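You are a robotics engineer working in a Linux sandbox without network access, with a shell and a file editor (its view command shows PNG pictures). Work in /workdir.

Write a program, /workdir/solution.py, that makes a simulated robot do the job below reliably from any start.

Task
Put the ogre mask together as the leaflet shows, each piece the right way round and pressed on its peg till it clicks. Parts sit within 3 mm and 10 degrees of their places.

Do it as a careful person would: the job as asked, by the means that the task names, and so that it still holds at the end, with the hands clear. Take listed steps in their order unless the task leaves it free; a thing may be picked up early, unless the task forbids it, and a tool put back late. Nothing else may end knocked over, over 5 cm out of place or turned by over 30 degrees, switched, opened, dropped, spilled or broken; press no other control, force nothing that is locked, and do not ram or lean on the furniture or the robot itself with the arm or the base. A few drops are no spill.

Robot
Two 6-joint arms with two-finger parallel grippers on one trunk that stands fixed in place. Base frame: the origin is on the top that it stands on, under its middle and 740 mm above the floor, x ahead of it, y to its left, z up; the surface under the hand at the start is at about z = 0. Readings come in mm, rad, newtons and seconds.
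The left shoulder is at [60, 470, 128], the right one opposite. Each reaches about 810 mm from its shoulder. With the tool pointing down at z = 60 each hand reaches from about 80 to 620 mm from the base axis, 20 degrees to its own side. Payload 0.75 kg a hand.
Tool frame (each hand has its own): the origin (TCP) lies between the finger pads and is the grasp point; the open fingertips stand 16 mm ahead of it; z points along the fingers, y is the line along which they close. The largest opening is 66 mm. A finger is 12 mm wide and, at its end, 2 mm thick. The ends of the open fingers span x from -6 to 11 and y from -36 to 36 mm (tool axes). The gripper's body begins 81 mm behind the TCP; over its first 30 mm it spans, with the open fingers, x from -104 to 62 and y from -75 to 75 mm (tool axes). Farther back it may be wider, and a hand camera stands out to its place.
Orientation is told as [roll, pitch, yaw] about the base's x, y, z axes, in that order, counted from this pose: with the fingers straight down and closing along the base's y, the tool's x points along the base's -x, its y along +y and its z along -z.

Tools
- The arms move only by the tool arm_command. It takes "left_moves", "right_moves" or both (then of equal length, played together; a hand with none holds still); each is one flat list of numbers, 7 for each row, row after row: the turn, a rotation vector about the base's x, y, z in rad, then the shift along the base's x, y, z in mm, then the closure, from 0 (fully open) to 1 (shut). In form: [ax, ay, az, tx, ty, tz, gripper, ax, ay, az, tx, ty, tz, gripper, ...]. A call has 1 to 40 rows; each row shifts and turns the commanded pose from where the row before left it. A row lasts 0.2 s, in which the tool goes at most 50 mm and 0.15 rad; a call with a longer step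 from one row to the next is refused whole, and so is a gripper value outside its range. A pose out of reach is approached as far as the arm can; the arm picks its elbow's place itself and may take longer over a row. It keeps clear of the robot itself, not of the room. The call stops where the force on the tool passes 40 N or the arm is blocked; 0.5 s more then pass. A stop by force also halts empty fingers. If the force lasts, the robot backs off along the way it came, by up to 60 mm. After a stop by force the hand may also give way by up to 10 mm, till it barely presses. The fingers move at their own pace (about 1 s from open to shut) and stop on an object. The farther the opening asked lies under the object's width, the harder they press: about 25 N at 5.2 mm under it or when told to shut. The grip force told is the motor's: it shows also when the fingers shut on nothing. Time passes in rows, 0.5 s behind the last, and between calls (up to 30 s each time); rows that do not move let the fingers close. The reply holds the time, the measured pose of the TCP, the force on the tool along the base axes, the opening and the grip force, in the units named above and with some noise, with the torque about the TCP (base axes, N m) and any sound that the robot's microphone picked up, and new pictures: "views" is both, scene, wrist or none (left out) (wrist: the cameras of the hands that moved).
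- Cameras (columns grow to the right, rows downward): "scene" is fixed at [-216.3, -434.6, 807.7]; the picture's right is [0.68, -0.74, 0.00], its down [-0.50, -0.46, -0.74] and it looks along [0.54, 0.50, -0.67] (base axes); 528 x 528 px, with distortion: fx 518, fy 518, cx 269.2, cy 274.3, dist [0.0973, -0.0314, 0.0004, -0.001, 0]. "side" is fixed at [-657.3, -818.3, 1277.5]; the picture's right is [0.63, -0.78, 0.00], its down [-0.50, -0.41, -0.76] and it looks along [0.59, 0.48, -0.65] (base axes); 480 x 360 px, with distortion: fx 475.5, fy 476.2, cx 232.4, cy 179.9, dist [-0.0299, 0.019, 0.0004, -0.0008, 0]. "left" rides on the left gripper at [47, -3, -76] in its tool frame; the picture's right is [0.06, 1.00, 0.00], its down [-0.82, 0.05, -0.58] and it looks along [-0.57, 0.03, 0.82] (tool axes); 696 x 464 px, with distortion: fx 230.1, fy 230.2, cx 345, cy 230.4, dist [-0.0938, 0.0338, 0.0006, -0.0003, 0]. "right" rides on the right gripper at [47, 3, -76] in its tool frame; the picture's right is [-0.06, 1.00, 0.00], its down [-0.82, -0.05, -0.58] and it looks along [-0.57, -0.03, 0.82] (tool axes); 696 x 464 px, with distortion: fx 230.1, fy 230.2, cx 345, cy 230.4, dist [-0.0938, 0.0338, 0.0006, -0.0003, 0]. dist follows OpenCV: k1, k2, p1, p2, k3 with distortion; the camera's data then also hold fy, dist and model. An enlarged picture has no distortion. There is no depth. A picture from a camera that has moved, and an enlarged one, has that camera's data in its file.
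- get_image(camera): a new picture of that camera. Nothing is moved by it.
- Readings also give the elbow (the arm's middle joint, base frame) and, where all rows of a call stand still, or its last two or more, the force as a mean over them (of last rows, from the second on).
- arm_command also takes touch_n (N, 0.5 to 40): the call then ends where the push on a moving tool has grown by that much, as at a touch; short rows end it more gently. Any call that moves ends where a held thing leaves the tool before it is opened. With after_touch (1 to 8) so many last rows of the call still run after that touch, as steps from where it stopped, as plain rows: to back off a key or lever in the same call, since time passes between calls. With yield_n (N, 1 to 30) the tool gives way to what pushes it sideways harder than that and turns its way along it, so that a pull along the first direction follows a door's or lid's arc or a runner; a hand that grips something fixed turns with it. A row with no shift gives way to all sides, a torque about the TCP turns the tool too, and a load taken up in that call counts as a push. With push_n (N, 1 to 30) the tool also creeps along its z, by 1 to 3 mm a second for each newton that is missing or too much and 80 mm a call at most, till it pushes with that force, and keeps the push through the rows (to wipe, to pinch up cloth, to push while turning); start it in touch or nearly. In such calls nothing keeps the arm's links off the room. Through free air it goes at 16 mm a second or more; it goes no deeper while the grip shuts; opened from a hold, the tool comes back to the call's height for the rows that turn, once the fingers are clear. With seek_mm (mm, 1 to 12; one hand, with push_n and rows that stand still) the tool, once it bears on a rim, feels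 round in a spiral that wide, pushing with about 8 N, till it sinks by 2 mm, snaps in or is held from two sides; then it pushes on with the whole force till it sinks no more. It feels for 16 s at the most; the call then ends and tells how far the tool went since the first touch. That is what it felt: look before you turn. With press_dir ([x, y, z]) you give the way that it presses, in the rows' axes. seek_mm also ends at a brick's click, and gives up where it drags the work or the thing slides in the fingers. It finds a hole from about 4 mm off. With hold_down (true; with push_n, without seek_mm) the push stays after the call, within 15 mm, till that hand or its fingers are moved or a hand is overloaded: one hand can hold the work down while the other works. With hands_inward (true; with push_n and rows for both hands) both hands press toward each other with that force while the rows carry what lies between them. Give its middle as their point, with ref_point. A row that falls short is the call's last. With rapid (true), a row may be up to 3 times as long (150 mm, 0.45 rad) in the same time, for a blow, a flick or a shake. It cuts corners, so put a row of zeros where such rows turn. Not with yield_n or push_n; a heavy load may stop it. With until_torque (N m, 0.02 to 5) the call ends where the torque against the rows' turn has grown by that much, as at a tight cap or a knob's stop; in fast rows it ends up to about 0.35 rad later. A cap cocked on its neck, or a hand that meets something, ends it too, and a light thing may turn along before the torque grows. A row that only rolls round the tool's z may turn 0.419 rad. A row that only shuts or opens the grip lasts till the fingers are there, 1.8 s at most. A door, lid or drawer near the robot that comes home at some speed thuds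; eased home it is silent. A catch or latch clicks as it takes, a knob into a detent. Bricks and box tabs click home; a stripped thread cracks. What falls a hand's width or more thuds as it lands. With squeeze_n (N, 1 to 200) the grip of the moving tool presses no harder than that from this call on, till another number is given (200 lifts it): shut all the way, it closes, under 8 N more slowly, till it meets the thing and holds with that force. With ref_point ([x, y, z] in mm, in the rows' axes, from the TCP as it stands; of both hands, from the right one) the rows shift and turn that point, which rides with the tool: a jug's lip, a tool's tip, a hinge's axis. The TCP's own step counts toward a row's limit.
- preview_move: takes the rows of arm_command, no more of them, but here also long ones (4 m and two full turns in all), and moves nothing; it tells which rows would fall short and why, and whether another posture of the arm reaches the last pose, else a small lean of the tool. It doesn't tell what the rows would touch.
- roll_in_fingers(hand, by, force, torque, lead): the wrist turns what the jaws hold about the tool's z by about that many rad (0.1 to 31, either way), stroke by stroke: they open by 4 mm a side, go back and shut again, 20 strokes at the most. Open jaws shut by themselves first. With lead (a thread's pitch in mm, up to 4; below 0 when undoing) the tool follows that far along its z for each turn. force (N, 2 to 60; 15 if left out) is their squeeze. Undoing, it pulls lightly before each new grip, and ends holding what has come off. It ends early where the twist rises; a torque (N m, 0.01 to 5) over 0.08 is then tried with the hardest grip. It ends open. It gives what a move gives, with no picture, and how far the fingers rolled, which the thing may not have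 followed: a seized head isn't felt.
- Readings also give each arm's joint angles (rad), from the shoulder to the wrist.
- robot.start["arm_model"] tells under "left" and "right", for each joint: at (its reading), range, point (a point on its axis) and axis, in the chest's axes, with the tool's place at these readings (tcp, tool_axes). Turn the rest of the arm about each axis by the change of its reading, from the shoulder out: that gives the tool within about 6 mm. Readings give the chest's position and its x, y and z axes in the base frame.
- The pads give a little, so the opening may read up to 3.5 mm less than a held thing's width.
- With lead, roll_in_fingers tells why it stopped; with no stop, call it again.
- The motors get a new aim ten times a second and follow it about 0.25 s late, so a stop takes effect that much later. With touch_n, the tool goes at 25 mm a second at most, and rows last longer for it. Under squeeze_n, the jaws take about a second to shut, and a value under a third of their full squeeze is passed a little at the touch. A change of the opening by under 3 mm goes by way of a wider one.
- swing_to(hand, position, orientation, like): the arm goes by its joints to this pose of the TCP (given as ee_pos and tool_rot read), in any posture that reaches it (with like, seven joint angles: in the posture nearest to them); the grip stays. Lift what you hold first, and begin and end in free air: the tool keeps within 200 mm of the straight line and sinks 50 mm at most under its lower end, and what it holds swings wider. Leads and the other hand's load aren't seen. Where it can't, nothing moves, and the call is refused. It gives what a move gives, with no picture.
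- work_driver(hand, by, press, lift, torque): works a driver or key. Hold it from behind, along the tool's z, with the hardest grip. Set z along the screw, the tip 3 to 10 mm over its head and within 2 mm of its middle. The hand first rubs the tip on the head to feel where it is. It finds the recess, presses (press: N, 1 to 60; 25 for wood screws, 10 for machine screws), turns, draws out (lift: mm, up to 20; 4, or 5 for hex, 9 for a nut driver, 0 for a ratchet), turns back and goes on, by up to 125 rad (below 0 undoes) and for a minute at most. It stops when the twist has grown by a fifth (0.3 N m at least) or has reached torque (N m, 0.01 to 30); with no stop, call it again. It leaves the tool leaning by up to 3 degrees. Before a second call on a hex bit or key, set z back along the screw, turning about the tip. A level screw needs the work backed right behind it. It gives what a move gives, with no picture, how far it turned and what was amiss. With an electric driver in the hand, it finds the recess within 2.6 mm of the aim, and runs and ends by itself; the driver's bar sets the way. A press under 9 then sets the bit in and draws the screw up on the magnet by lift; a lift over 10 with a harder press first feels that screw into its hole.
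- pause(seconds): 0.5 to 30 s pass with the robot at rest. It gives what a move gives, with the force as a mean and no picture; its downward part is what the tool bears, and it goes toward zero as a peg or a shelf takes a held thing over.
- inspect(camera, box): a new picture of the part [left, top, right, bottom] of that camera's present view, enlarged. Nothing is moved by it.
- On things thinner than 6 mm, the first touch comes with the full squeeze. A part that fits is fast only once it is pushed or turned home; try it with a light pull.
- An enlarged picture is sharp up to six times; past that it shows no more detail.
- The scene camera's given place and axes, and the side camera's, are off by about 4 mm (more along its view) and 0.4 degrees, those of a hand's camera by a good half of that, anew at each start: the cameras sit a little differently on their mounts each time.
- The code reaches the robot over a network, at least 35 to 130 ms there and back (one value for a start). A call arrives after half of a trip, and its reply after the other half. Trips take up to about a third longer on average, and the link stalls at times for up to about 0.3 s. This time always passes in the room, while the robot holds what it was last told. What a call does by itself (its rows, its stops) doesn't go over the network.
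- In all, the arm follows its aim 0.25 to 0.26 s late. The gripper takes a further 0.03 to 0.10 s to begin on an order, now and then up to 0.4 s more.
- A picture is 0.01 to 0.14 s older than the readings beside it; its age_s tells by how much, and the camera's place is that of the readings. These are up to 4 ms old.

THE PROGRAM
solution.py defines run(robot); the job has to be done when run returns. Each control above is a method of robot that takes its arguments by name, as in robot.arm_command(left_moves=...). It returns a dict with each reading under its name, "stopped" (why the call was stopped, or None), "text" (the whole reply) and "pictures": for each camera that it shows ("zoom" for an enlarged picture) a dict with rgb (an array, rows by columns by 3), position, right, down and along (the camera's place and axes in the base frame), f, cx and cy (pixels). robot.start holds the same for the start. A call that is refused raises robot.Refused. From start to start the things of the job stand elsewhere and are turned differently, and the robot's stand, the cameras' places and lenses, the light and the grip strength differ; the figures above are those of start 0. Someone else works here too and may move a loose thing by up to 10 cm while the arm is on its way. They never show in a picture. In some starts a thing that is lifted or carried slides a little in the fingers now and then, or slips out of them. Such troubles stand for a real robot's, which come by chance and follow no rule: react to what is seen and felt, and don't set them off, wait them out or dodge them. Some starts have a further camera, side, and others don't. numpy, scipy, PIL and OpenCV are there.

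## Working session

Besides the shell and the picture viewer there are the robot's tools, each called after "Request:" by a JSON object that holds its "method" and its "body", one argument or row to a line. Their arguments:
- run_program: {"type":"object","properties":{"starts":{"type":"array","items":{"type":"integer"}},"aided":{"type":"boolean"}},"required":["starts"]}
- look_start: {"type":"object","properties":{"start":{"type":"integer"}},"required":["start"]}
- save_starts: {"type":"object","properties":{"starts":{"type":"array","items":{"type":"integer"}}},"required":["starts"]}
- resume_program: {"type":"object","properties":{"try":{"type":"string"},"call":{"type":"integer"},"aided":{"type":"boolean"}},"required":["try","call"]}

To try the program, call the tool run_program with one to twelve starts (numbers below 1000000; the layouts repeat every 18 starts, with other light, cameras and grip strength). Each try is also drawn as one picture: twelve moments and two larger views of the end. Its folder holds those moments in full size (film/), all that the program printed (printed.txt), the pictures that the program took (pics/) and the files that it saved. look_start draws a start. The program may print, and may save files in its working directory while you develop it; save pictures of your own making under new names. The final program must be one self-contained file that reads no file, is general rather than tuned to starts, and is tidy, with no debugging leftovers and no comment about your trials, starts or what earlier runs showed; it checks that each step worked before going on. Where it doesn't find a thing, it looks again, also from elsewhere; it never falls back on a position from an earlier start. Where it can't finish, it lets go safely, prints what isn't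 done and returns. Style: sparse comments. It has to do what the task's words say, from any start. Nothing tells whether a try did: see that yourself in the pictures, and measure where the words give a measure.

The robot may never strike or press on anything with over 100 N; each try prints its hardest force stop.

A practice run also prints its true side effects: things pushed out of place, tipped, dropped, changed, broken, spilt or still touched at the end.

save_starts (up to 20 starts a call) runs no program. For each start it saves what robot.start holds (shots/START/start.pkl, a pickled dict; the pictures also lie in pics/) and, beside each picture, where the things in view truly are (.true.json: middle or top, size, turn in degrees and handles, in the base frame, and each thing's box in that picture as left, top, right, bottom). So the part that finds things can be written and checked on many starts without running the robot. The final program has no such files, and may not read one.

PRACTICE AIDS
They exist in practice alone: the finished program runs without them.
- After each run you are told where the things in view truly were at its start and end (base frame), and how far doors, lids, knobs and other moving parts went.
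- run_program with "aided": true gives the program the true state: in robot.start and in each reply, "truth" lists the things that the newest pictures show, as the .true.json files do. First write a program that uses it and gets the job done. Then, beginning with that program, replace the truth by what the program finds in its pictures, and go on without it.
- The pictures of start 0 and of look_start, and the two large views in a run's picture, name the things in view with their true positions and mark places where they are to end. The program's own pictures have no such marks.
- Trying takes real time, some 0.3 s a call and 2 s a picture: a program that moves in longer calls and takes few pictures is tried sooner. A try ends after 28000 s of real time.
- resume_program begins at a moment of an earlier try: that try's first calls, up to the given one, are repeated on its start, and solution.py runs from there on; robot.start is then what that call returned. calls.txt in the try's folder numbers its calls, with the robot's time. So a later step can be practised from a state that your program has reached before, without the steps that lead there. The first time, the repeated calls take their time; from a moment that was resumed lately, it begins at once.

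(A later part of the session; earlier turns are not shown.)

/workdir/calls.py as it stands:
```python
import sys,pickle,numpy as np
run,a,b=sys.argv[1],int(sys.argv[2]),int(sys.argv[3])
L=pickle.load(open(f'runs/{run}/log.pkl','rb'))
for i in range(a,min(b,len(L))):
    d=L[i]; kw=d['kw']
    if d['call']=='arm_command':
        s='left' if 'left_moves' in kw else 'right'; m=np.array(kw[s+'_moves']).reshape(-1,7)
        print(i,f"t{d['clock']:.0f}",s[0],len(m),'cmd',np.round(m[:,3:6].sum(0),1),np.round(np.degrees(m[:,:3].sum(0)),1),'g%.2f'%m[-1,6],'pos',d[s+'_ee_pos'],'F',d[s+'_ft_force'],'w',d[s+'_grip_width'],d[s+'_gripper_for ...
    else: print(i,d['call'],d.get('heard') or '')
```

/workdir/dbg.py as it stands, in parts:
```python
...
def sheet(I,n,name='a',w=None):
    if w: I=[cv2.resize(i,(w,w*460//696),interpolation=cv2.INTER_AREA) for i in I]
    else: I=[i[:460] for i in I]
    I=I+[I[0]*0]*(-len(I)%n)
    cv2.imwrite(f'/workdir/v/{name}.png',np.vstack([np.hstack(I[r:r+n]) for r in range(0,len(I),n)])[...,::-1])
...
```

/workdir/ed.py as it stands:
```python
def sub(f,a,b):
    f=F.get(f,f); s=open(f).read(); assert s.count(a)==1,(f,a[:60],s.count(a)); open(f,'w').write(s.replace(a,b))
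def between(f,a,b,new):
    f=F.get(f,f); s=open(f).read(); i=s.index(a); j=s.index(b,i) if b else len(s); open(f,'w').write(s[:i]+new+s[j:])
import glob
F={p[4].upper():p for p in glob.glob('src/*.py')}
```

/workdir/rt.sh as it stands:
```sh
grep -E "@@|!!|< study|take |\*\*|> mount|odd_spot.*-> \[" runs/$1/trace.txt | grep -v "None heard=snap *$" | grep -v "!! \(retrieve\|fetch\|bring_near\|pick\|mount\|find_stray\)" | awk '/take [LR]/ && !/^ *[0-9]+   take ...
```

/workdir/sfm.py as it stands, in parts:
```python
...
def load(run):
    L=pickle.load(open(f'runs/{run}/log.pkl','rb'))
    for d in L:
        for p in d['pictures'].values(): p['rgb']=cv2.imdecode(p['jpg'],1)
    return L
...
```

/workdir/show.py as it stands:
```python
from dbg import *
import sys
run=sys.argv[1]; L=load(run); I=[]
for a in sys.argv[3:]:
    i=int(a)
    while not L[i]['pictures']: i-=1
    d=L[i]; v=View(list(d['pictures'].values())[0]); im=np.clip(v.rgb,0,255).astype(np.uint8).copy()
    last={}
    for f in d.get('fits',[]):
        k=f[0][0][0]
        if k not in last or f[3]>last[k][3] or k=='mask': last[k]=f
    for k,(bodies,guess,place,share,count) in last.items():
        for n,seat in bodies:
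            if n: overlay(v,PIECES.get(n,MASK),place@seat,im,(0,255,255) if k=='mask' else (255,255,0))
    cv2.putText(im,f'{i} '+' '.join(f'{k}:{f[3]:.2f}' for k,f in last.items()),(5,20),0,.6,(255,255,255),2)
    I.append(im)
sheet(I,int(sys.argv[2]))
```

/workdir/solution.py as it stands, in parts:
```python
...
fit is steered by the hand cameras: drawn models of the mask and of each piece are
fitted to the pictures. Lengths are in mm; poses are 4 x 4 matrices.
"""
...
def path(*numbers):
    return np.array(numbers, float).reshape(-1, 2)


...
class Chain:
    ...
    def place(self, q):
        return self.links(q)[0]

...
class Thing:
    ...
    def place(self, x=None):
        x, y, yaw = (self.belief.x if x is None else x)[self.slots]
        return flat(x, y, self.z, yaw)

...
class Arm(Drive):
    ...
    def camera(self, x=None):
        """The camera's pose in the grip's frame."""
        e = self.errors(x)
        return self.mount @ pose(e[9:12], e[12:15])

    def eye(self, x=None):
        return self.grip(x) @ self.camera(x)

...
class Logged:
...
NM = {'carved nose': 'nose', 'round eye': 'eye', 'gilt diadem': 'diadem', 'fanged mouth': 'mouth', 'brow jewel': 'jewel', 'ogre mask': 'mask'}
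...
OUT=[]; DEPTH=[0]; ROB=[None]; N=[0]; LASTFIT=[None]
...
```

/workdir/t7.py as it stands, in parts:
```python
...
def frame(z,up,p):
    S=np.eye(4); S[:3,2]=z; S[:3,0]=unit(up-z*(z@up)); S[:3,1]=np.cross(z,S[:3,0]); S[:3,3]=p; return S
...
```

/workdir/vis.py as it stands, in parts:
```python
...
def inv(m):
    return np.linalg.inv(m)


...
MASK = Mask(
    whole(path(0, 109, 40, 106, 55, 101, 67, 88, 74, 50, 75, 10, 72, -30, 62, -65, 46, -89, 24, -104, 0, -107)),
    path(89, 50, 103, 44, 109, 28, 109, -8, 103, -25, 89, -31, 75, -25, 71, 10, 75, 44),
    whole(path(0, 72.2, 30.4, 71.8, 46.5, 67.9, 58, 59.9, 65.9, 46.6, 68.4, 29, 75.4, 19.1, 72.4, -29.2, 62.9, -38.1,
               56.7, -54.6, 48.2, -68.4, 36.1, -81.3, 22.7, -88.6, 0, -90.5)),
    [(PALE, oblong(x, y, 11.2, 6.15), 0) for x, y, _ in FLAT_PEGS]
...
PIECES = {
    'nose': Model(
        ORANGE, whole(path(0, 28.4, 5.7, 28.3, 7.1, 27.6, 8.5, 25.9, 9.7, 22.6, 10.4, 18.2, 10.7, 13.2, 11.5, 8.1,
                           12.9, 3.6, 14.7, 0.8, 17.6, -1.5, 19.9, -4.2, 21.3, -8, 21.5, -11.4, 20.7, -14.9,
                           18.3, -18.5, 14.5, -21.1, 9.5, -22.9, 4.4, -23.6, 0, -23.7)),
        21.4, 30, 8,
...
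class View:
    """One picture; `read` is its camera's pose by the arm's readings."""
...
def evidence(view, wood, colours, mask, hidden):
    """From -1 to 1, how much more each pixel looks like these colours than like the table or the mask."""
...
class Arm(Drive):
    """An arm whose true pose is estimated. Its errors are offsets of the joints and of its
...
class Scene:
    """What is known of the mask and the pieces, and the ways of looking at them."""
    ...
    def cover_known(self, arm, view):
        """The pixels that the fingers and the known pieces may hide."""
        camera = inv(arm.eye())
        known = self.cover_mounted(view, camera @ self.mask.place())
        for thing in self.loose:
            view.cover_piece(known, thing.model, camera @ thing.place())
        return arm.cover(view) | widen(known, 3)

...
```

```bash
cd /workdir && bash rt.sh 024_start30 | grep -v " odd " | cut -c1-140
```

```text
 74 take R nose <256 32 0 | 0 0 66> (52 9.80) -> None [1] w 51
 76 mount nose 
 131 take R eye <220 42 0 | 0 0 -89> (30 6.50) -> None [1] w 28
 133 @@ DROP eye over=True <305 -149 102 | 26 1 -68>
 151 < study -> <321 -127 32 | 24 55 61> [9] true [290, 264, 10] yaw -10 tilt 0 [332, -126, 39] yaw -150 tilt 1
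 158 take R eye <321 -127 32 | 24 55 61> (30 20) -> None [1] w 28
 181 < study -> <320 -381 -0 | 0 1 -10> [10] true [290, 264, 10] yaw -10 tilt 0 [328, -378, 10] yaw -32 tilt 0
 192 take R eye <320 -381 0 | 0 0 -130> (30 6.50) -> None [1] w 28
 194 mount eye 
 247 take R eye <220 42 0 | 0 0 -90> (30 6.50) -> None [1] w 28
 249 @@ DROP eye over=True <234 -153 110 | 5 -17 -48>
 271 < study -> <61 -260 12 | -49 -9 156> [11] true [71, -257, 10] yaw 38 tilt 155 [298, -163, 40] yaw 9 tilt 0
 278 take R eye <61 -260 12 | -49 -9 156> (30 20) -> None [1] w 29
 299 < study -> <323 -375 9 | -4 36 52> [9] 
 305 take R eye <323 -375 9 | -4 36 52> (30 20) -> None [1] w 28
 326 < study -> <325 -379 11 | 22 -53 9> [9] true [329, -376, 10] yaw 100 tilt 155 [298, -163, 40] yaw 9 tilt 0
 332 take R eye <325 -379 11 | 22 -53 9> (30 20) -> None [1] w 29
 354 < study -> <326 -374 11 | -65 34 -177> [9] true [335, -368, 10] yaw -16 tilt 155 [298, -163, 40] yaw 9 tilt 0
 360 take R eye <326 -374 11 | -65 34 -177> (30 20) -> None [1] w 29
 380 < study -> <318 -380 9 | 50 9 130> [9] true [327, -380, 10] yaw 6 tilt 155 [298, -163, 40] yaw 9 tilt 0
 386 take R eye <318 -380 9 | 50 9 130> (30 20) -> None [1] w 29
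 409 < study -> <322 -383 8 | -8 -15 92> [10] true [327, -378, 10] yaw -172 tilt 155 [298, -163, 40] yaw 9 tilt 0
 415 take R eye <322 -383 8 | -8 -15 92> (30 20) -> None [1] w 28
 437 < study -> <318 -369 10 | -31 40 58> [9] true [329, -365, 10] yaw 128 tilt 155 [298, -163, 40] yaw 9 tilt 0
 445 take R eye <318 -369 10 | -31 40 58> (30 20) -> None [1] w 28
 448 ** right stopped in row 11 (right hand): the held thing left the tool; the commanded pose is now the measured one heard=None 
 448 !! move_stray: stopped in row 11 (right hand): the held thing left the tool; the commanded pose is now the measured one
 467 < study -> <324 -385 10 | -15 43 59> [14] true [334, -381, 10] yaw 126 tilt 180 [298, -163, 40] yaw 9 tilt 0
 474 take R eye <324 -385 10 | -15 43 59> (30 20) -> None [1] w 28
 503 < study -> <325 -379 14 | 14 -82 -8> [15] true [329, -375, 10] yaw -165 tilt 155 [298, -163, 40] yaw 9 tilt 0
 509 take R eye <325 -379 14 | 14 -82 -8> (30 20) -> None [1] w 29
 537 < study -> <333 -387 11 | 9 -64 54> [13] true [338, -385, 10] yaw 80 tilt 155 [298, -163, 40] yaw 9 tilt 0
 547 take R eye <333 -387 11 | 9 -64 54> (30 20) -> None [1] w 29
 577 < study -> <319 -377 9 | -6 32 73> [15] true [329, -374, 10] yaw -14 tilt 180 [298, -163, 40] yaw 9 tilt 0
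 584 take R eye <319 -377 9 | -6 32 73> (30 20) -> None [1] w 28
 612 < study -> <323 -381 9 | -13 -9 167> [14] true [330, -374, 10] yaw 57 tilt 155 [298, -163, 40] yaw 9 tilt 0
 620 take R eye <323 -381 9 | -13 -9 167> (30 20) -> None [1] w 29
 648 < study -> <317 -371 12 | -67 33 98> [15] true [326, -366, 10] yaw 43 tilt 155 [298, -163, 40] yaw 9 tilt 0
 655 take R eye <317 -371 12 | -67 33 98> (30 20) -> None [1] w 29
 683 < study -> <322 -377 10 | 49 -6 75> [15] true [330, -377, 10] yaw 67 tilt 155 [298, -163, 40] yaw 9 tilt 0
 692 take R eye <322 -377 10 | 49 -6 75> (30 20) -> None [1] w 29
 724 < study -> <320 -383 17 | -110 -117 -48> [16] true [325, -378, 10] yaw -100 tilt 155 [298, -163, 40] yaw 9 tilt 0
 733 take R eye <320 -383 17 | -110 -117 -48> (30 20) -> None [1] w 28
 763 < study -> <323 -446 10 | -44 -14 -28> [16] true [330, -440, 10] yaw -140 tilt 180 [298, -163, 40] yaw 9 tilt 0
 770 take R eye <323 -446 10 | -44 -14 -28> (30 20) -> None [1] w 28
 801 < study -> <319 -373 10 | -3 36 72> [16] true [330, -370, 10] yaw -152 tilt 180 [298, -163, 40] yaw 9 tilt 0
 807 take R eye <319 -373 10 | -3 36 72> (30 20) -> None [1] w 28
 836 < study -> <317 -370 10 | -32 41 -13> [16] true [327, -366, 10] yaw -76 tilt 155 [298, -163, 40] yaw 9 tilt 0
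 842 take R eye <317 -370 10 | -32 41 -13> (30 20) -> None [1] w 29
 870 < study -> <326 -379 12 | 12 -68 169> [16] true [330, -376, 10] yaw -27 tilt 155 [298, -163, 40] yaw 9 tilt 0
 876 take R eye <326 -379 12 | 12 -68 169> (30 20) -> None [1] w 29
 908 < study -> <324 -383 12 | 14 -64 -36> [16] true [328, -378, 10] yaw -126 tilt 155 [298, -163, 40] yaw 9 tilt 0
 915 take R eye <324 -383 12 | 14 -64 -36> (30 20) -> None [1] w 29
 946 < study -> <325 -379 11 | 22 -56 18> [16] true [330, -376, 10] yaw 128 tilt 155 [298, -163, 40] yaw 9 tilt 0
 953 take R eye <325 -379 11 | 22 -56 18> (30 20) -> None [1] w 29
 985 < study -> <318 -379 11 | -34 41 81> [15] true [328, -374, 10] yaw 14 tilt 180 [298, -163, 40] yaw 9 tilt 0
 991 take R eye <318 -379 11 | -34 41 81> (30 20) -> None [1] w 29
1019 < study -> <323 -379 8 | -5 -8 28> [15] true [329, -374, 10] yaw 61 tilt 155 [298, -163, 40] yaw 9 tilt 0
1026 take R eye <323 -379 8 | -5 -8 28> (30 20) -> None [1] w 29
1057 < study -> <318 -376 9 | -33 39 108> [16] true [327, -371, 10] yaw 84 tilt 155 [298, -163, 40] yaw 9 tilt 0
1063 take R eye <318 -376 9 | -33 39 108> (30 20) -> None [1] w 29
1090 < study -> <318 -383 10 | -24 41 164> [15] true [328, -378, 10] yaw 141 tilt 155 [298, -163, 40] yaw 9 tilt 0
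1097 take R eye <318 -383 10 | -24 41 164> (30 20) -> None [1] w 29
1127 < study -> <323 -380 8 | -2 -15 -140> [16] true [327, -376, 10] yaw -149 tilt 155 [298, -163, 40] yaw 9 tilt 0
1135 take R eye <323 -380 8 | -2 -15 -140> (30 20) -> None [1] w 29
1163 < study -> <318 -368 10 | -29 42 -28> [15] true [329, -365, 10] yaw 119 tilt 155 [298, -163, 40] yaw 9 tilt 0
1169 take R eye <318 -368 10 | -29 42 -28> (30 20) -> None [1] w 29
1198 < study -> <325 -381 11 | -58 -29 145> [15] true [332, -375, 10] yaw 170 tilt 155 [298, -163, 40] yaw 9 tilt 0
1206 take R eye <325 -381 11 | -58 -29 145> (30 20) -> None [1] w 29
1236 < study -> <323 -373 11 | 16 -61 39> [16] true [329, -371, 10] yaw 144 tilt 155 [298, -163, 40] yaw 9 tilt 0
1242 take R eye <323 -373 11 | 16 -61 39> (30 20) -> None [1] w 29
1271 < study -> <319 -378 18 | 86 156 54> [15] true [327, -375, 10] yaw 46 tilt 180 [298, -163, 40] yaw 9 tilt 0
1278 take R eye <319 -378 18 | 86 156 54> (30 20) -> None [1] w 28
1308 < study -> <319 -450 10 | -30 16 -9> [16] true [329, -445, 10] yaw 83 tilt 180 [298, -163, 40] yaw 9 tilt 0
1316 take R eye <319 -450 10 | -30 16 -9> (30 20) -> None [1] w 29
1345 < study -> <324 -378 11 | 22 -54 43> [15] true [328, -374, 10] yaw 125 tilt 155 [298, -163, 40] yaw 9 tilt 0
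1352 take R eye <324 -378 11 | 22 -54 43> (30 20) -> None [1] w 28
1382 < study -> <319 -379 19 | -31 144 117> [15] true [332, -376, 10] yaw -2 tilt 155 [298, -163, 40] yaw 9 tilt 0
1389 take R eye <319 -379 19 | -31 144 117> (30 20) -> None [1] w 28
1419 < study -> <320 -412 -0 | -0 1 3> [15] true [328, -409, 10] yaw -80 tilt 0 [298, -163, 40] yaw 9 tilt 0
1429 take R eye <320 -412 0 | 0 0 -146> (30 6.50) -> None [1] w 28
1431 mount eye 
1495 take R diadem <161 6 0 | 0 0 -60> (45 8.75) -> None [1] w 43
1497 @@ DROP diadem over=True <333 -152 101 | -7 -8 -132>
1523 < study -> <340 -159 34 | 24 29 47> [13] true [347, -155, 50] yaw 48 tilt 25
1531 take R diadem <340 -159 34 | 24 29 47> (45 20) -> None [1] w 44
1563 < study -> <314 -373 -0 | -0 0 -147> [16] true [327, -377, 12] yaw -147 tilt 0
1572 take R diadem <314 -372 0 | 0 0 -147> (45 8.75) -> None [1] w 44
1574 mount diadem 
1643 take R eyebrow <160 55 0 | 0 0 -80> (15.60 4.34) -> None [1] w 14
1645 mount eyebrow 
1706 take R eyebrow <256 30 0 | 0 0 -55> (15.60 4.34) -> None [1] w 14
1708 @@ DROP eyebrow over=True <242 -180 101 | -20 15 -11>
1736 < study -> <153 -240 16 | 91 -154 107> [14] true [161, -240, 8] yaw 133 tilt 180 [329, -166, 38] yaw -90 tilt 0
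1745 take R eyebrow <153 -240 16 | 91 -154 107> (15.60 20) -> None [1] w 15
1779 < study -> <249 -373 7 | 31 -79 112> [17] true [250, -373, 9] yaw 112 tilt 90 [329, -166, 38] yaw -90 tilt 0
1788 take R eyebrow <249 -373 7 | 31 -79 112> (15 20) -> None [1] w 13
1816 < study -> <320 -353 6 | -71 53 -36> [15] true [332, -344, 9] yaw -37 tilt 90 [329, -166, 38] yaw -90 tilt 0
1824 take R eyebrow <320 -353 6 | -71 53 -36> (15 20) -> None [1] w 13
1852 < study -> <358 -337 -1 | 0 -0 -27> [15] true [365, -334, 8] yaw -27 tilt 0 [329, -166, 38] yaw -90 tilt 0
1864 take R eyebrow <357 -336 0 | 0 0 -27> (15.60 4.34) -> None [1] w 14
1866 mount eyebrow 
1930 take R mouth <149 54 0 | 0 0 -126> (26.50 5.97) -> None [1] w 25
1932 @@ DROP mouth over=True <326 -74 96 | -14 -4 83>
1958 < study -> None [14] true [310, -14, 15] yaw 148 tilt 90
1976 < study -> <308 -10 14 | 76 -48 146> [14] true [310, -14, 15] yaw 148 tilt 90
1985 take R mouth <308 -10 14 | 76 -48 146> (14.80 20) -> None [1] w 13
2014 < study -> <320 -386 -0 | 0 0 0> [16] true [327, -383, 8] yaw 1 tilt 0
2027 take R mouth <320 -386 0 | 0 0 0> (26.50 5.97) -> None [1] w 25
2029 mount mouth 
2031 ** right stopped in row 7 (right hand): the held thing left the tool; the commanded pose is now the measured one heard=None 
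2050 < study -> <334 -284 -0 | 0 0 7> [14] true [341, -281, 8] yaw 8 tilt 0
2062 take R mouth <333 -284 0 | 0 0 7> (26.50 5.97) -> None [1] w 25
2064 mount mouth 
2122 take R moustache <185 53 0 | 0 0 111> (20.50 5.07) -> None [1] w 19
2124 mount moustache 
2203 take R ear ornament <257 29 0 | 0 0 43> (25.40 5.81) -> None [1] w 24
2205 mount ear ornament 
2274 take R ear ornament <221 42 0 | 0 0 23> (25.40 5.81) -> None [1] w 24
2276 @@ DROP ear ornament over=True <197 -77 101 | 1 -0 11>
2289 ** right None heard=None right hand out of reach, approached as far as the arm can: row 12 (row 12: the arm would meet the robot's body
2289 !! study: the arm fell short
2309 take R ear ornament <174 40 0 | 0 0 74> (25.40 5.81) -> None [1] w 23
2311 mount ear ornament 
2434 take R ear ornament <234 16 0 | 0 0 -25> (25.40 5.81) -> None [1] w 24
2436 mount ear ornament 
2579 take R ear ornament <233 16 0 | 0 0 -25> (25.40 5.81) -> None [1] w 24
2581 mount ear ornament 
2707 take R ear ornament <222 17 0 | 0 0 -26> (25.40 5.81) -> None [1] w 24
2709 mount ear ornament 
2834 take R ear ornament <222 17 0 | 0 0 -26> (25.40 5.81) -> None [1] w 24
2836 mount ear ornament 
2962 take R ear ornament <233 18 0 | 0 0 -24> (25.40 5.81) -> None [1] w 24
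2964 mount ear ornament 
```

```bash
cd /workdir && awk '$1>=2300 && $1<=2425' runs/024_start30/trace.txt | sed -E 's/  +/ /g' | cut -c1-170 | head -50; python3 show.py 024_start30 2 2313 2318 2328 2345
```

```text
2303 see_piece R ear ornament<174.0 38.2 0.0 | 0.0 0.0 74.3> True -> None [1] fit(0.84,286)ear ornament<174.7 40.1 0.0 | 0.0 0.0 74.7>
2305 see_piece R ear ornament<174.7 40.1 0.0 | 0.0 0.0 74.7> False -> None [1] fit(0.85,288)ear ornament<174.6 40.2 0.0 | 0.0 0.0 74.8>
2308 descend R <174.6 40.2 12.0 | 0.0 0.0 164.8> 1.20 -> -0.82 [3] <-0.4 0.1 -0.8 | -0.6 -0.8 -0.2>
2309 take R ear ornament <174.6 40.2 0.0 | 0.0 0.0 74.8> (25.40 5.81) -> None [1] w 23.9
2311 see_held R -> True [1] fit(0.68,206) w 23.9 grasp <-0.1 -1.9 10.8 | -3.9 -0.5 89.4>
2311 > mount ear ornament <-89.8 8.0 -15.6 | 0.0 0.0 0.0> <0.0 0.0 12.0 | 0.0 0.0 90.0>
2316 see_held R -> True [0] fit(0.73,221) w 24.4 grasp <0.1 -1.3 9.7 | -2.8 -0.6 90.2>
2316 see_mask R -> True [0] fit(0.86,1150)mask<263.5 -135.7 30.0 | 0.0 0.0 -88.6>
2316 see_both R -> True [1] ear ornament rel <-0.6 -2.4 47.9 | -0.8 0.1 -0.9>
2320 descend R <269.2 -45.7 27.4 | 0.0 0.0 -88.6> 1.20 1.50 -> -0.30 [3] <-0.8 -0.0 -0.3 | 0.1 0.3 0.1>
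2321 see_held R -> True [0] fit(0.72,219) w 24.4 grasp <0.1 -1.2 9.5 | -3.1 -0.7 90.3>
2321 see_mask R -> True [0] fit(0.89,437)mask<263.4 -135.7 30.0 | 0.0 0.0 -88.6>
2321 see_both R -> True [1] ear ornament rel <-0.9 0.1 13.0 | 0.3 0.3 -0.0>
2323 descend R <269.2 -45.7 24.9 | 0.0 0.0 -88.6> 1.00 -> -0.14 [2] <0.1 -0.2 -0.1 | 0.3 0.3 -0.0>
2326 push R <269.2 -45.7 14.4 | 0.0 0.0 -88.6> 4.90 -> None [3] snaps 9 free 3.1 <-0.7 0.2 8.6 | 0.7 0.7 -0.1>
2327 see_held R -> True [0] fit(0.71,215) w 24.4 grasp <0.1 -1.2 9.4 | -3.1 -0.7 90.3>
2327 see_mask R -> True [0] fit(0.90,398)mask<263.4 -135.5 30.0 | 0.0 0.0 -88.7>
2327 see_both R -> True [1] ear ornament rel <-0.5 0.1 8.6 | 0.7 0.7 -0.1>
2328 descend R <269.3 -45.5 27.4 | 0.0 0.0 -88.7> 1.20 1.50 -> -0.88 [0] <0.4 -0.9 -0.9 | 0.6 0.2 -0.1>
2329 see_held R -> True [0] fit(0.70,213) w 24.4 grasp <0.1 -1.2 9.4 | -3.1 -0.7 90.3>
2329 see_mask R -> True [0] fit(0.90,426)mask<263.4 -135.5 30.0 | 0.0 0.0 -88.6>
2329 see_both R -> True [1] ear ornament rel <0.4 -0.8 12.2 | 0.6 0.2 -0.1>
2330 descend R <269.3 -45.5 24.9 | 0.0 0.0 -88.6> 1.00 -> -0.40 [1] <0.2 -0.3 -0.4 | 0.9 0.5 0.1>
2342 push R <269.3 -45.5 14.4 | 0.0 0.0 -88.6> 4.90 -> None [12] snaps 9 free 3.1 <-0.7 0.6 8.6 | 2.0 2.2 -0.0>
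2343 see_held R -> True [0] fit(0.71,216) w 24.4 grasp <0.1 -1.2 9.4 | -3.0 -0.8 90.3>
2343 see_mask R -> True [0] fit(0.90,378)mask<263.5 -135.5 30.0 | 0.0 0.0 -88.7>
2343 see_both R -> True [1] ear ornament rel <-0.7 0.5 8.7 | 1.9 2.3 0.0>
2344 descend R <269.4 -45.6 27.4 | 0.0 0.0 -88.7> 1.20 1.50 -> -0.14 [0] <-0.6 0.5 -0.1 | 1.8 2.1 0.1>
2345 see_held R -> True [0] fit(0.71,217) w 24.4 grasp <0.1 -1.2 9.5 | -3.0 -0.8 90.3>
2345 see_mask R -> True [0] fit(0.89,419)mask<263.6 -135.6 30.0 | 0.0 0.0 -88.6>
2345 see_both R -> True [1] ear ornament rel <-0.7 0.4 12.9 | 1.8 2.2 0.1>
2348 descend R <269.4 -45.6 24.9 | 0.0 0.0 -88.6> 1.00 -> 0.90 [3] <-0.5 -0.1 0.9 | 2.0 2.6 -0.1>
2360 push R <269.4 -45.6 14.4 | 0.0 0.0 -88.6> 4.90 -> None [12] snaps 9 free 3.1 <-0.9 0.5 8.7 | 0.7 0.2 0.2>
2361 see_held R -> True [0] fit(0.70,215) w 24.4 grasp <0.1 -1.2 9.5 | -3.1 -0.9 90.3>
2361 see_mask R -> True [0] fit(0.90,404)mask<263.5 -135.6 30.0 | 0.0 0.0 -88.6>
2361 see_both R -> True [1] ear ornament rel <-0.9 0.5 8.7 | 0.8 0.2 0.2>
2364 descend R <269.4 -45.6 27.4 | 0.0 0.0 -88.6> 1.20 1.50 -> 0.46 [2] <0.5 -0.7 0.5 | 0.8 -0.1 -0.0>
2365 see_held R -> True [0] fit(0.71,216) w 24.4 grasp <0.1 -1.2 9.5 | -3.1 -0.9 90.3>
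2365 see_mask R -> True [0] fit(0.88,441)mask<263.4 -135.5 30.0 | 0.0 0.0 -88.6>
2365 see_both R -> True [1] ear ornament rel <0.5 -0.5 13.4 | 0.8 -0.0 -0.0>
2366 descend R <269.3 -46.5 24.9 | 0.0 0.0 -88.6> 1.00 -> -0.02 [1] <0.0 -0.0 -0.0 | 1.1 0.2 0.1>
2373 push R <269.3 -46.5 14.4 | 0.0 0.0 -88.6> 4.90 -> None [7] snaps 9 free 1.0 <-0.2 0.4 9.2 | 2.0 1.4 -0.1>
2374 see_held R -> True [0] fit(0.70,215) w 24.4 grasp <0.1 -1.2 9.5 | -3.1 -1.0 90.3>
2374 see_mask R -> True [0] fit(0.89,396)mask<263.7 -135.7 30.0 | 0.0 0.0 -88.7>
2374 see_both R -> True [1] ear ornament rel <0.5 0.1 9.4 | 2.1 1.4 -0.0>
2377 descend R <269.6 -45.7 27.4 | 0.0 0.0 -88.7> 1.20 1.50 -> 0.97 [2] <0.5 -0.5 1.0 | 2.3 1.9 -0.0>
2378 see_held R -> True [0] fit(0.70,214) w 24.4 grasp <0.1 -1.2 9.6 | -3.0 -1.0 90.2>
2378 see_mask R -> True [0] fit(0.89,430)mask<263.6 -135.6 30.0 | 0.0 0.0 -88.6>
2378 see_both R -> True [1] ear ornament rel <0.5 -0.4 13.8 | 2.2 2.0 -0.0>
2380 descend R <269.5 -44.7 24.9 | 0.0 0.0 -88.6> 1.00 -> 0.23 [2] <0.9 -0.1 0.2 | 1.1 0.1 0.0>
```

View /workdir/v/a.png

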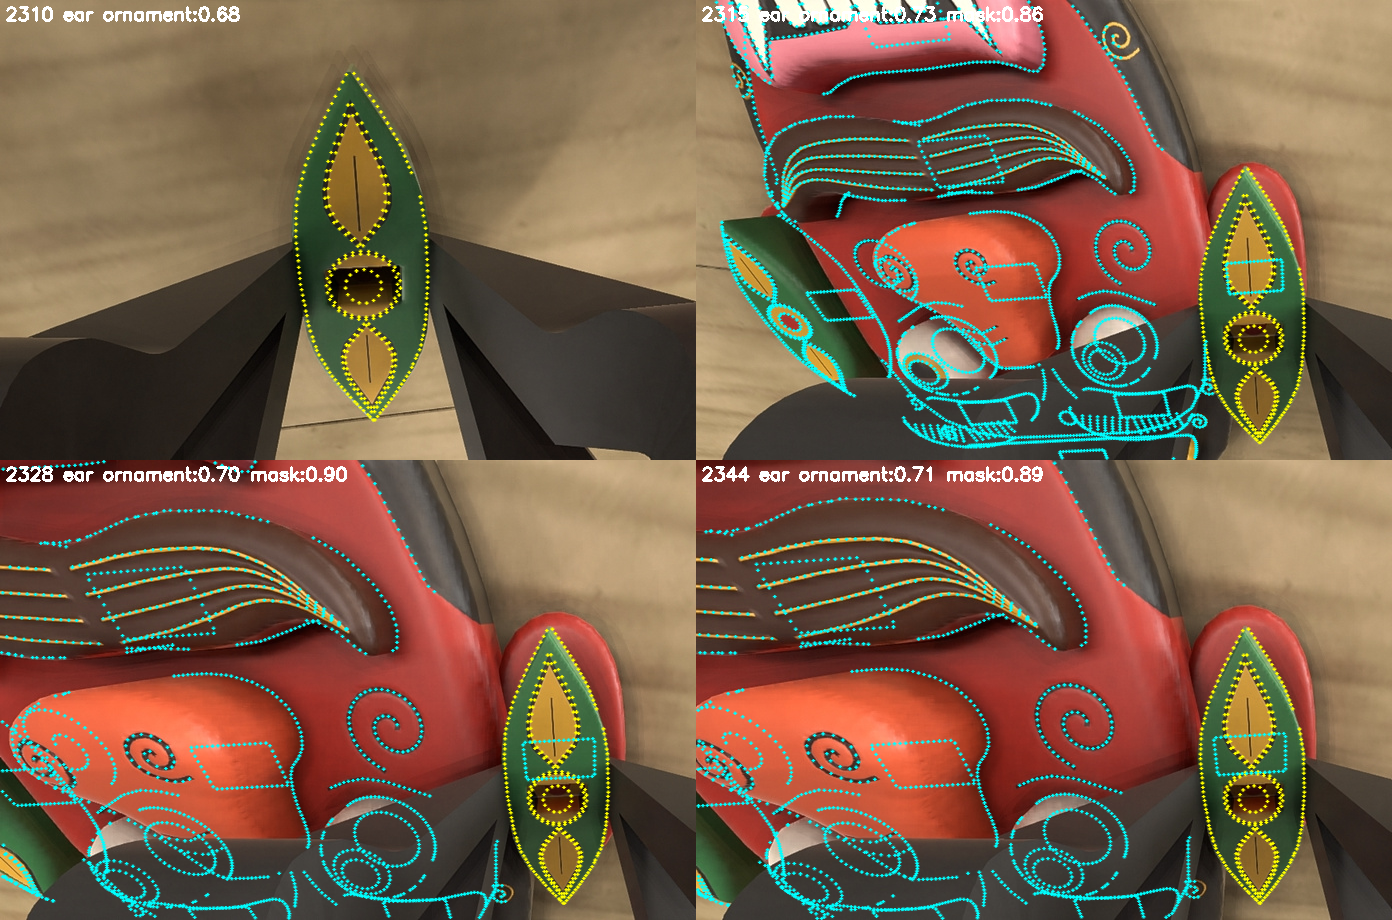

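```bash
cd /workdir
cat > replay.py <<'EOF'
# exact replay of a logged run; dumps each study's inputs
import sys,pickle,glob,cv2,numpy as np,importlib.util,inspect,os
run=sys.argv[1]; L=pickle.load(open(f'/workdir/runs/{run}/log.pkl','rb'))
spec=importlib.util.spec_from_file_location('sol',f'/workdir/runs/{run}/solution.py'); S=importlib.util.module_from_spec(spec); spec.loader.exec_module(S)
os.makedirs(f'/tmp/rp_{run}',exist_ok=True); os.chdir(f'/tmp/rp_{run}')
def reply(i):
    d=dict(L[i]); P={}
    for c,p in d['pictures'].items():
        f=f'/workdir/runs/{run}/pics/{i:03d}_{c}.png'
        P[c]={**{a:b for a,b in p.items() if a!='jpg'},'rgb':cv2.imread(f)[...,::-1].copy() if os.path.exists(f) else cv2.imdecode(p['jpg'],1)}
    d['pictures']=P; return d
class R:
    class Refused(Exception): pass
    def __init__(s): s.i=0; s.start=reply(0)
    def __getattr__(s,n):
        def f(**kw):
            s.i+=1
            if s.i>=len(L) or L[s.i]['call']!=n: raise SystemExit(f'diverged at {s.i}')
            return reply(s.i)
        return f
r=R(); S.Logged.save=lambda s:None; OUT=[]
def state(job,arm):
    return dict(i=r.i,mask=job.mask.place(),mounted=list(job.mounted),loose=[(t.name,t.place()) for t in job.loose],eye=arm.eye(),cam=arm.camera(),width=arm.width,side=arm.side)
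_ev=S.evidence
def ev(view,wood,colours,mask,hidden):
    l=inspect.stack()[1].frame.f_locals
    OUT.append(dict(state(l['self'],l['arm']),fn=inspect.stack()[1].function,name=l['name'],point=l.get('point'),wood=wood,truth=[t for d in L[r.i:r.i+1] for t in (d.get('truth') or []) if S.NM.get(t['name'],t['name'])==l['name']]))
    pickle.dump(OUT,open(f'/workdir/v/study_{run}.pkl','wb'))
    return _ev(view,wood,colours,mask,hidden)
S.evidence=ev
S.run(r)
EOF
ls runs/024_start30/pics | head -8; (OMP_NUM_THREADS=1 python3 replay.py 024_start30 > /tmp/r30.txt 2>&1 &) ; for s in 27 29; do OMP_NUM_THREADS=1 python3 replay.py 024_start$s; done; cat /tmp/r30.txt; ls -la v/study*
```

```text
000_left.json
000_left.png
000_right.json
000_right.png
000_scene.json
000_scene.png
000_side.json
000_side.png
cpu 8 mounted 0 setbacks 0 []
cpu 7 mounted 0 setbacks 0 []
cpu 8 mounted 0 setbacks 0 []
diverged at 13diverged at 13
diverged at 13
ls: cannot access 'v/study*': No such file or directory
```

```bash
cd /workdir && ls runs/024_start30/pics | sed -n 9,24p | tr '\n' ' '; python3 calls.py 024_start30 1 15 | cut -c1-100; cat /tmp/rp_024_start30/trace.txt | head -20; head -12 runs/024_start30/trace.txt
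```

```text
002_zoom.json 002_zoom.png 005_zoom.json 005_zoom.png 007_right.json 007_right.png 010_right.json 010_right.png 011_zoom.json 011_zoom.png 014_zoom.json 014_zoom.png 016_zoom.json 016_zoom.png 020_left.json 020_left.png 1 t2 l 7 cmd [ -3.6 127.2 -80. ] [  0.1  -1.5 -28.4] g0.00 pos [272.4, 349.8, 246.8] F [4.5, -4.2, 3
2 inspect 
3 t5 r 10 cmd [ -41.8 -265.3   -2.4] [ 0.  -1.4 22.6] g0.00 pos [301.1, -348.8, 219.4] F [5.9, 3.3, 
4 inspect 
5 t8 r 10 cmd [-30.3 236.5  63.7] [-0.5  0.6 34.6] g0.00 pos [273.0, -114.8, 281.2] F [-4.2, -8.9, -
6 get_image 
7 t16 r 16 cmd [ -5.4  -7.4 -91.9] [ 0.9 -5.1 68.8] g0.00 pos [265.7, -121.3, 184.9] F [3.2, 5.0, -0
8 get_image 
9 inspect 
10 t25 r 27 cmd [ 5.2  2.7 -0.8] [   5.7    8.2 -126.4] g0.00 pos [268.5, -121.3, 189.6] F [-3.6, -6
11 inspect 
12 t29 r 15 cmd [ 0.4  2.  -3.2] [-3.2 -3.8 69. ] g0.00 pos [270.0, -119.6, 186.2] F [-3.8, -6.5, -1
13 inspect 
14 t32 r 11 cmd [  38.3 -230.7   33.9] [  1.    0.4 -46.2] g0.00 pos [309.8, -347.4, 221.1] F [6.9, 
   1 > calibrate 
   3  find_fingers L -> None [1] fit(0.95,82)True
   5  find_fingers R -> None [1] fit(0.94,81)True
   5  > find_mask 
   7   search_mask R -> True [0] fit(0.91,738)mask<261.0 -129.2 30.0 | 0.0 0.0 -88.3>
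   9  search_mask R -> True [0] fit(0.94,745)mask<261.3 -127.8 30.0 | 0.0 0.0 -88.2>
  10  see_mask R -> True [0] fit(0.98,939)mask<262.3 -127.6 30.0 | 0.0 0.0 -88.1>
  12  see_mask R -> False [0] fit(0.07,56)mask<262.3 -127.6 30.0 | 0.0 0.0 -88.1>
  12  search_mask R -> True [0] fit(0.15,129)mask<263.4 -137.4 30.0 | 0.0 0.0 144.1>
   1 > calibrate 
   3  find_fingers L -> None [1] fit(0.95,82)True
   5  find_fingers R -> None [1] fit(0.94,81)True
   5  > find_mask 
   7   search_mask R -> True [0] fit(0.92,747)mask<261.0 -128.6 30.0 | 0.0 0.0 -88.3>
   9  search_mask R -> True [0] fit(0.94,745)mask<261.3 -127.7 30.0 | 0.0 0.0 -88.1>
  10  see_mask R -> True [0] fit(0.98,939)mask<262.3 -127.5 30.0 | 0.0 0.0 -88.0>
  12  see_mask R -> True [0] fit(0.97,843)mask<262.6 -127.6 30.0 | 0.0 0.0 -88.1>
  14  see_mask R -> True [0] fit(0.99,1000)mask<263.0 -127.5 30.0 | 0.0 0.0 -87.8>
  17  search_mask L -> True [0] fit(0.93,717)mask<263.5 -130.9 30.0 | 0.0 0.0 -86.5>
  18  see_mask L -> True [0] fit(0.97,910)mask<263.7 -130.7 30.0 | 0.0 0.0 -86.6>
  21  see_mask L -> True [0] fit(0.94,862)mask<264.2 -131.3 30.0 | 0.0 0.0 -88.4>
```

```bash
cd /workdir && python3 - <<'EOF'
from ed import *
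sub('replay.py',"def reply(i):","FILES=sorted((f for f in glob.glob(f'/workdir/runs/{run}/pics/*.png') if '/000_' not in f),key=lambda f:int(f.split('/')[-1].split('_')[0]))\nFILE=dict(zip([i for i,d in enumerate(L) if i and d['pictures']],FILES))\ndef reply(i):")
sub('replay.py',"f=f'/workdir/runs/{run}/pics/{i:03d}_{c}.png'","f=FILE.get(i,f'/workdir/runs/{run}/pics/{i:03d}_{c}.png')")
EOF
(OMP_NUM_THREADS=1 python3 replay.py 024_start30 > /tmp/r30.txt 2>&1 &) ; for s in 27 29; do OMP_NUM_THREADS=1 python3 replay.py 024_start$s; done; cat /tmp/r30.txt; ls -la v/study*; (OMP_NUM_THREADS=1 python3 replay.py 024_start28 > /tmp/r28.txt 2>&1 &)
```

```text
Not done: eyebrow, mouth, moustache, ear ornament, ear ornament, jewel (the arm fell short).
cpu 173 mounted 5 setbacks 10 ['see_piece: the nose is not where it was', 'study: the arm fell short', 'study: the arm fell short', 'study: the arm fell short']
Not done: eye, diadem, eyebrow, eyebrow, mouth, moustache, ear ornament, ear ornament, jewel (no eye is to be seen).
cpu 147 mounted 2 setbacks 7 ['see_piece: the eye is not where it was', 'find_stray: no eye is to be seen', 'find_stray: no eye is to be seen', 'find_stray: no eye is to be seen']
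-rw-r--r-- 1 agent agent  67369 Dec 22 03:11 v/study_024_start27.pkl
-rw-r--r-- 1 agent agent 163529 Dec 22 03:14 v/study_024_start29.pkl
-rw-r--r-- 1 agent agent 298022 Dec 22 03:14 v/study_024_start30.pkl
```

```bash
cd /workdir && cat > sd.py <<'EOF'
from dbg import *
import vis
_L={}
def files(run):
    if run not in _L:
        L=pickle.load(open(f'runs/{run}/log.pkl','rb'))
        F=sorted((f for f in glob.glob(f'/workdir/runs/{run}/pics/*.png') if '/000_' not in f),key=lambda f:int(f.split('/')[-1].split('_')[0]))
        _L[run]={i:({k:v for k,v in list(L[i]['pictures'].values())[0].items() if k!='jpg'},f) for i,f in zip([i for i,d in enumerate(L) if i and d['pictures']],F)}
    return _L[run]
def view_of(run,i):
    p,f=files(run)[i]; return View({**p,'rgb':cv2.imread(f)[...,::-1].copy()})
class FArm:
    held=None
    def __init__(s,e): s.e=e; s.width=e['width']; s.side=e['side']
    def eye(s): return s.e['eye']
    def camera(s): return s.e['cam']
    cover=Arm.cover
class FThing:
    def __init__(s,n,p): s.name=n; s.model=PIECES.get(n,MASK); s.p=p
    def place(s): return s.p
def scene_of(e):
    s=Scene.__new__(Scene); s.mask=FThing('mask',e['mask']); s.mounted=e['mounted']; s.loose=[FThing(*t) for t in e['loose']]; return s,FArm(e)
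def entries(run): return pickle.load(open(f'v/study_{run}.pkl','rb'))
def studies(run):
    out=[]; last=None
    for e in entries(run):
        if e['fn']=='study':
            if last is None or last['fn']!='study': out.append([])
            out[-1].append(e)
        last=e
    return out
EOF
python3 - <<'EOF'
from sd import *
I=[]
def add(run,e):
    v=view_of(run,e['i']); s,a=scene_of(e); m=PIECES[e['name']]
    odd=evidence(v,e['wood'],[m.colour]+([k[0] for k in m.marks] if e['fn']=='study' else []),inv(a.eye())@e['mask'],s.cover_known(a,v))
    im=np.uint8(v.rgb).copy(); cv2.putText(im,f"{e['i']}",(5,35),0,1.3,(255,255,255),3)
    return im,np.uint8(np.dstack([odd*127+127]*3))
E=entries('024_start29'); r=[add('024_start29',e) for e in (E[0],E[1],E[7],E[8])]; I+=[x[0] for x in r]+[x[1] for x in r]
r=[add('024_start27',e) for e in studies('024_start27')[2]]; I+=[x[0] for x in r]+[x[1] for x in r]
r=[add('024_start30',e) for e in studies('024_start30')[4]]; I+=[x[0] for x in r]+[x[1] for x in r]
sheet(I,4,w=420)
EOF
```

```text
(no output)
```

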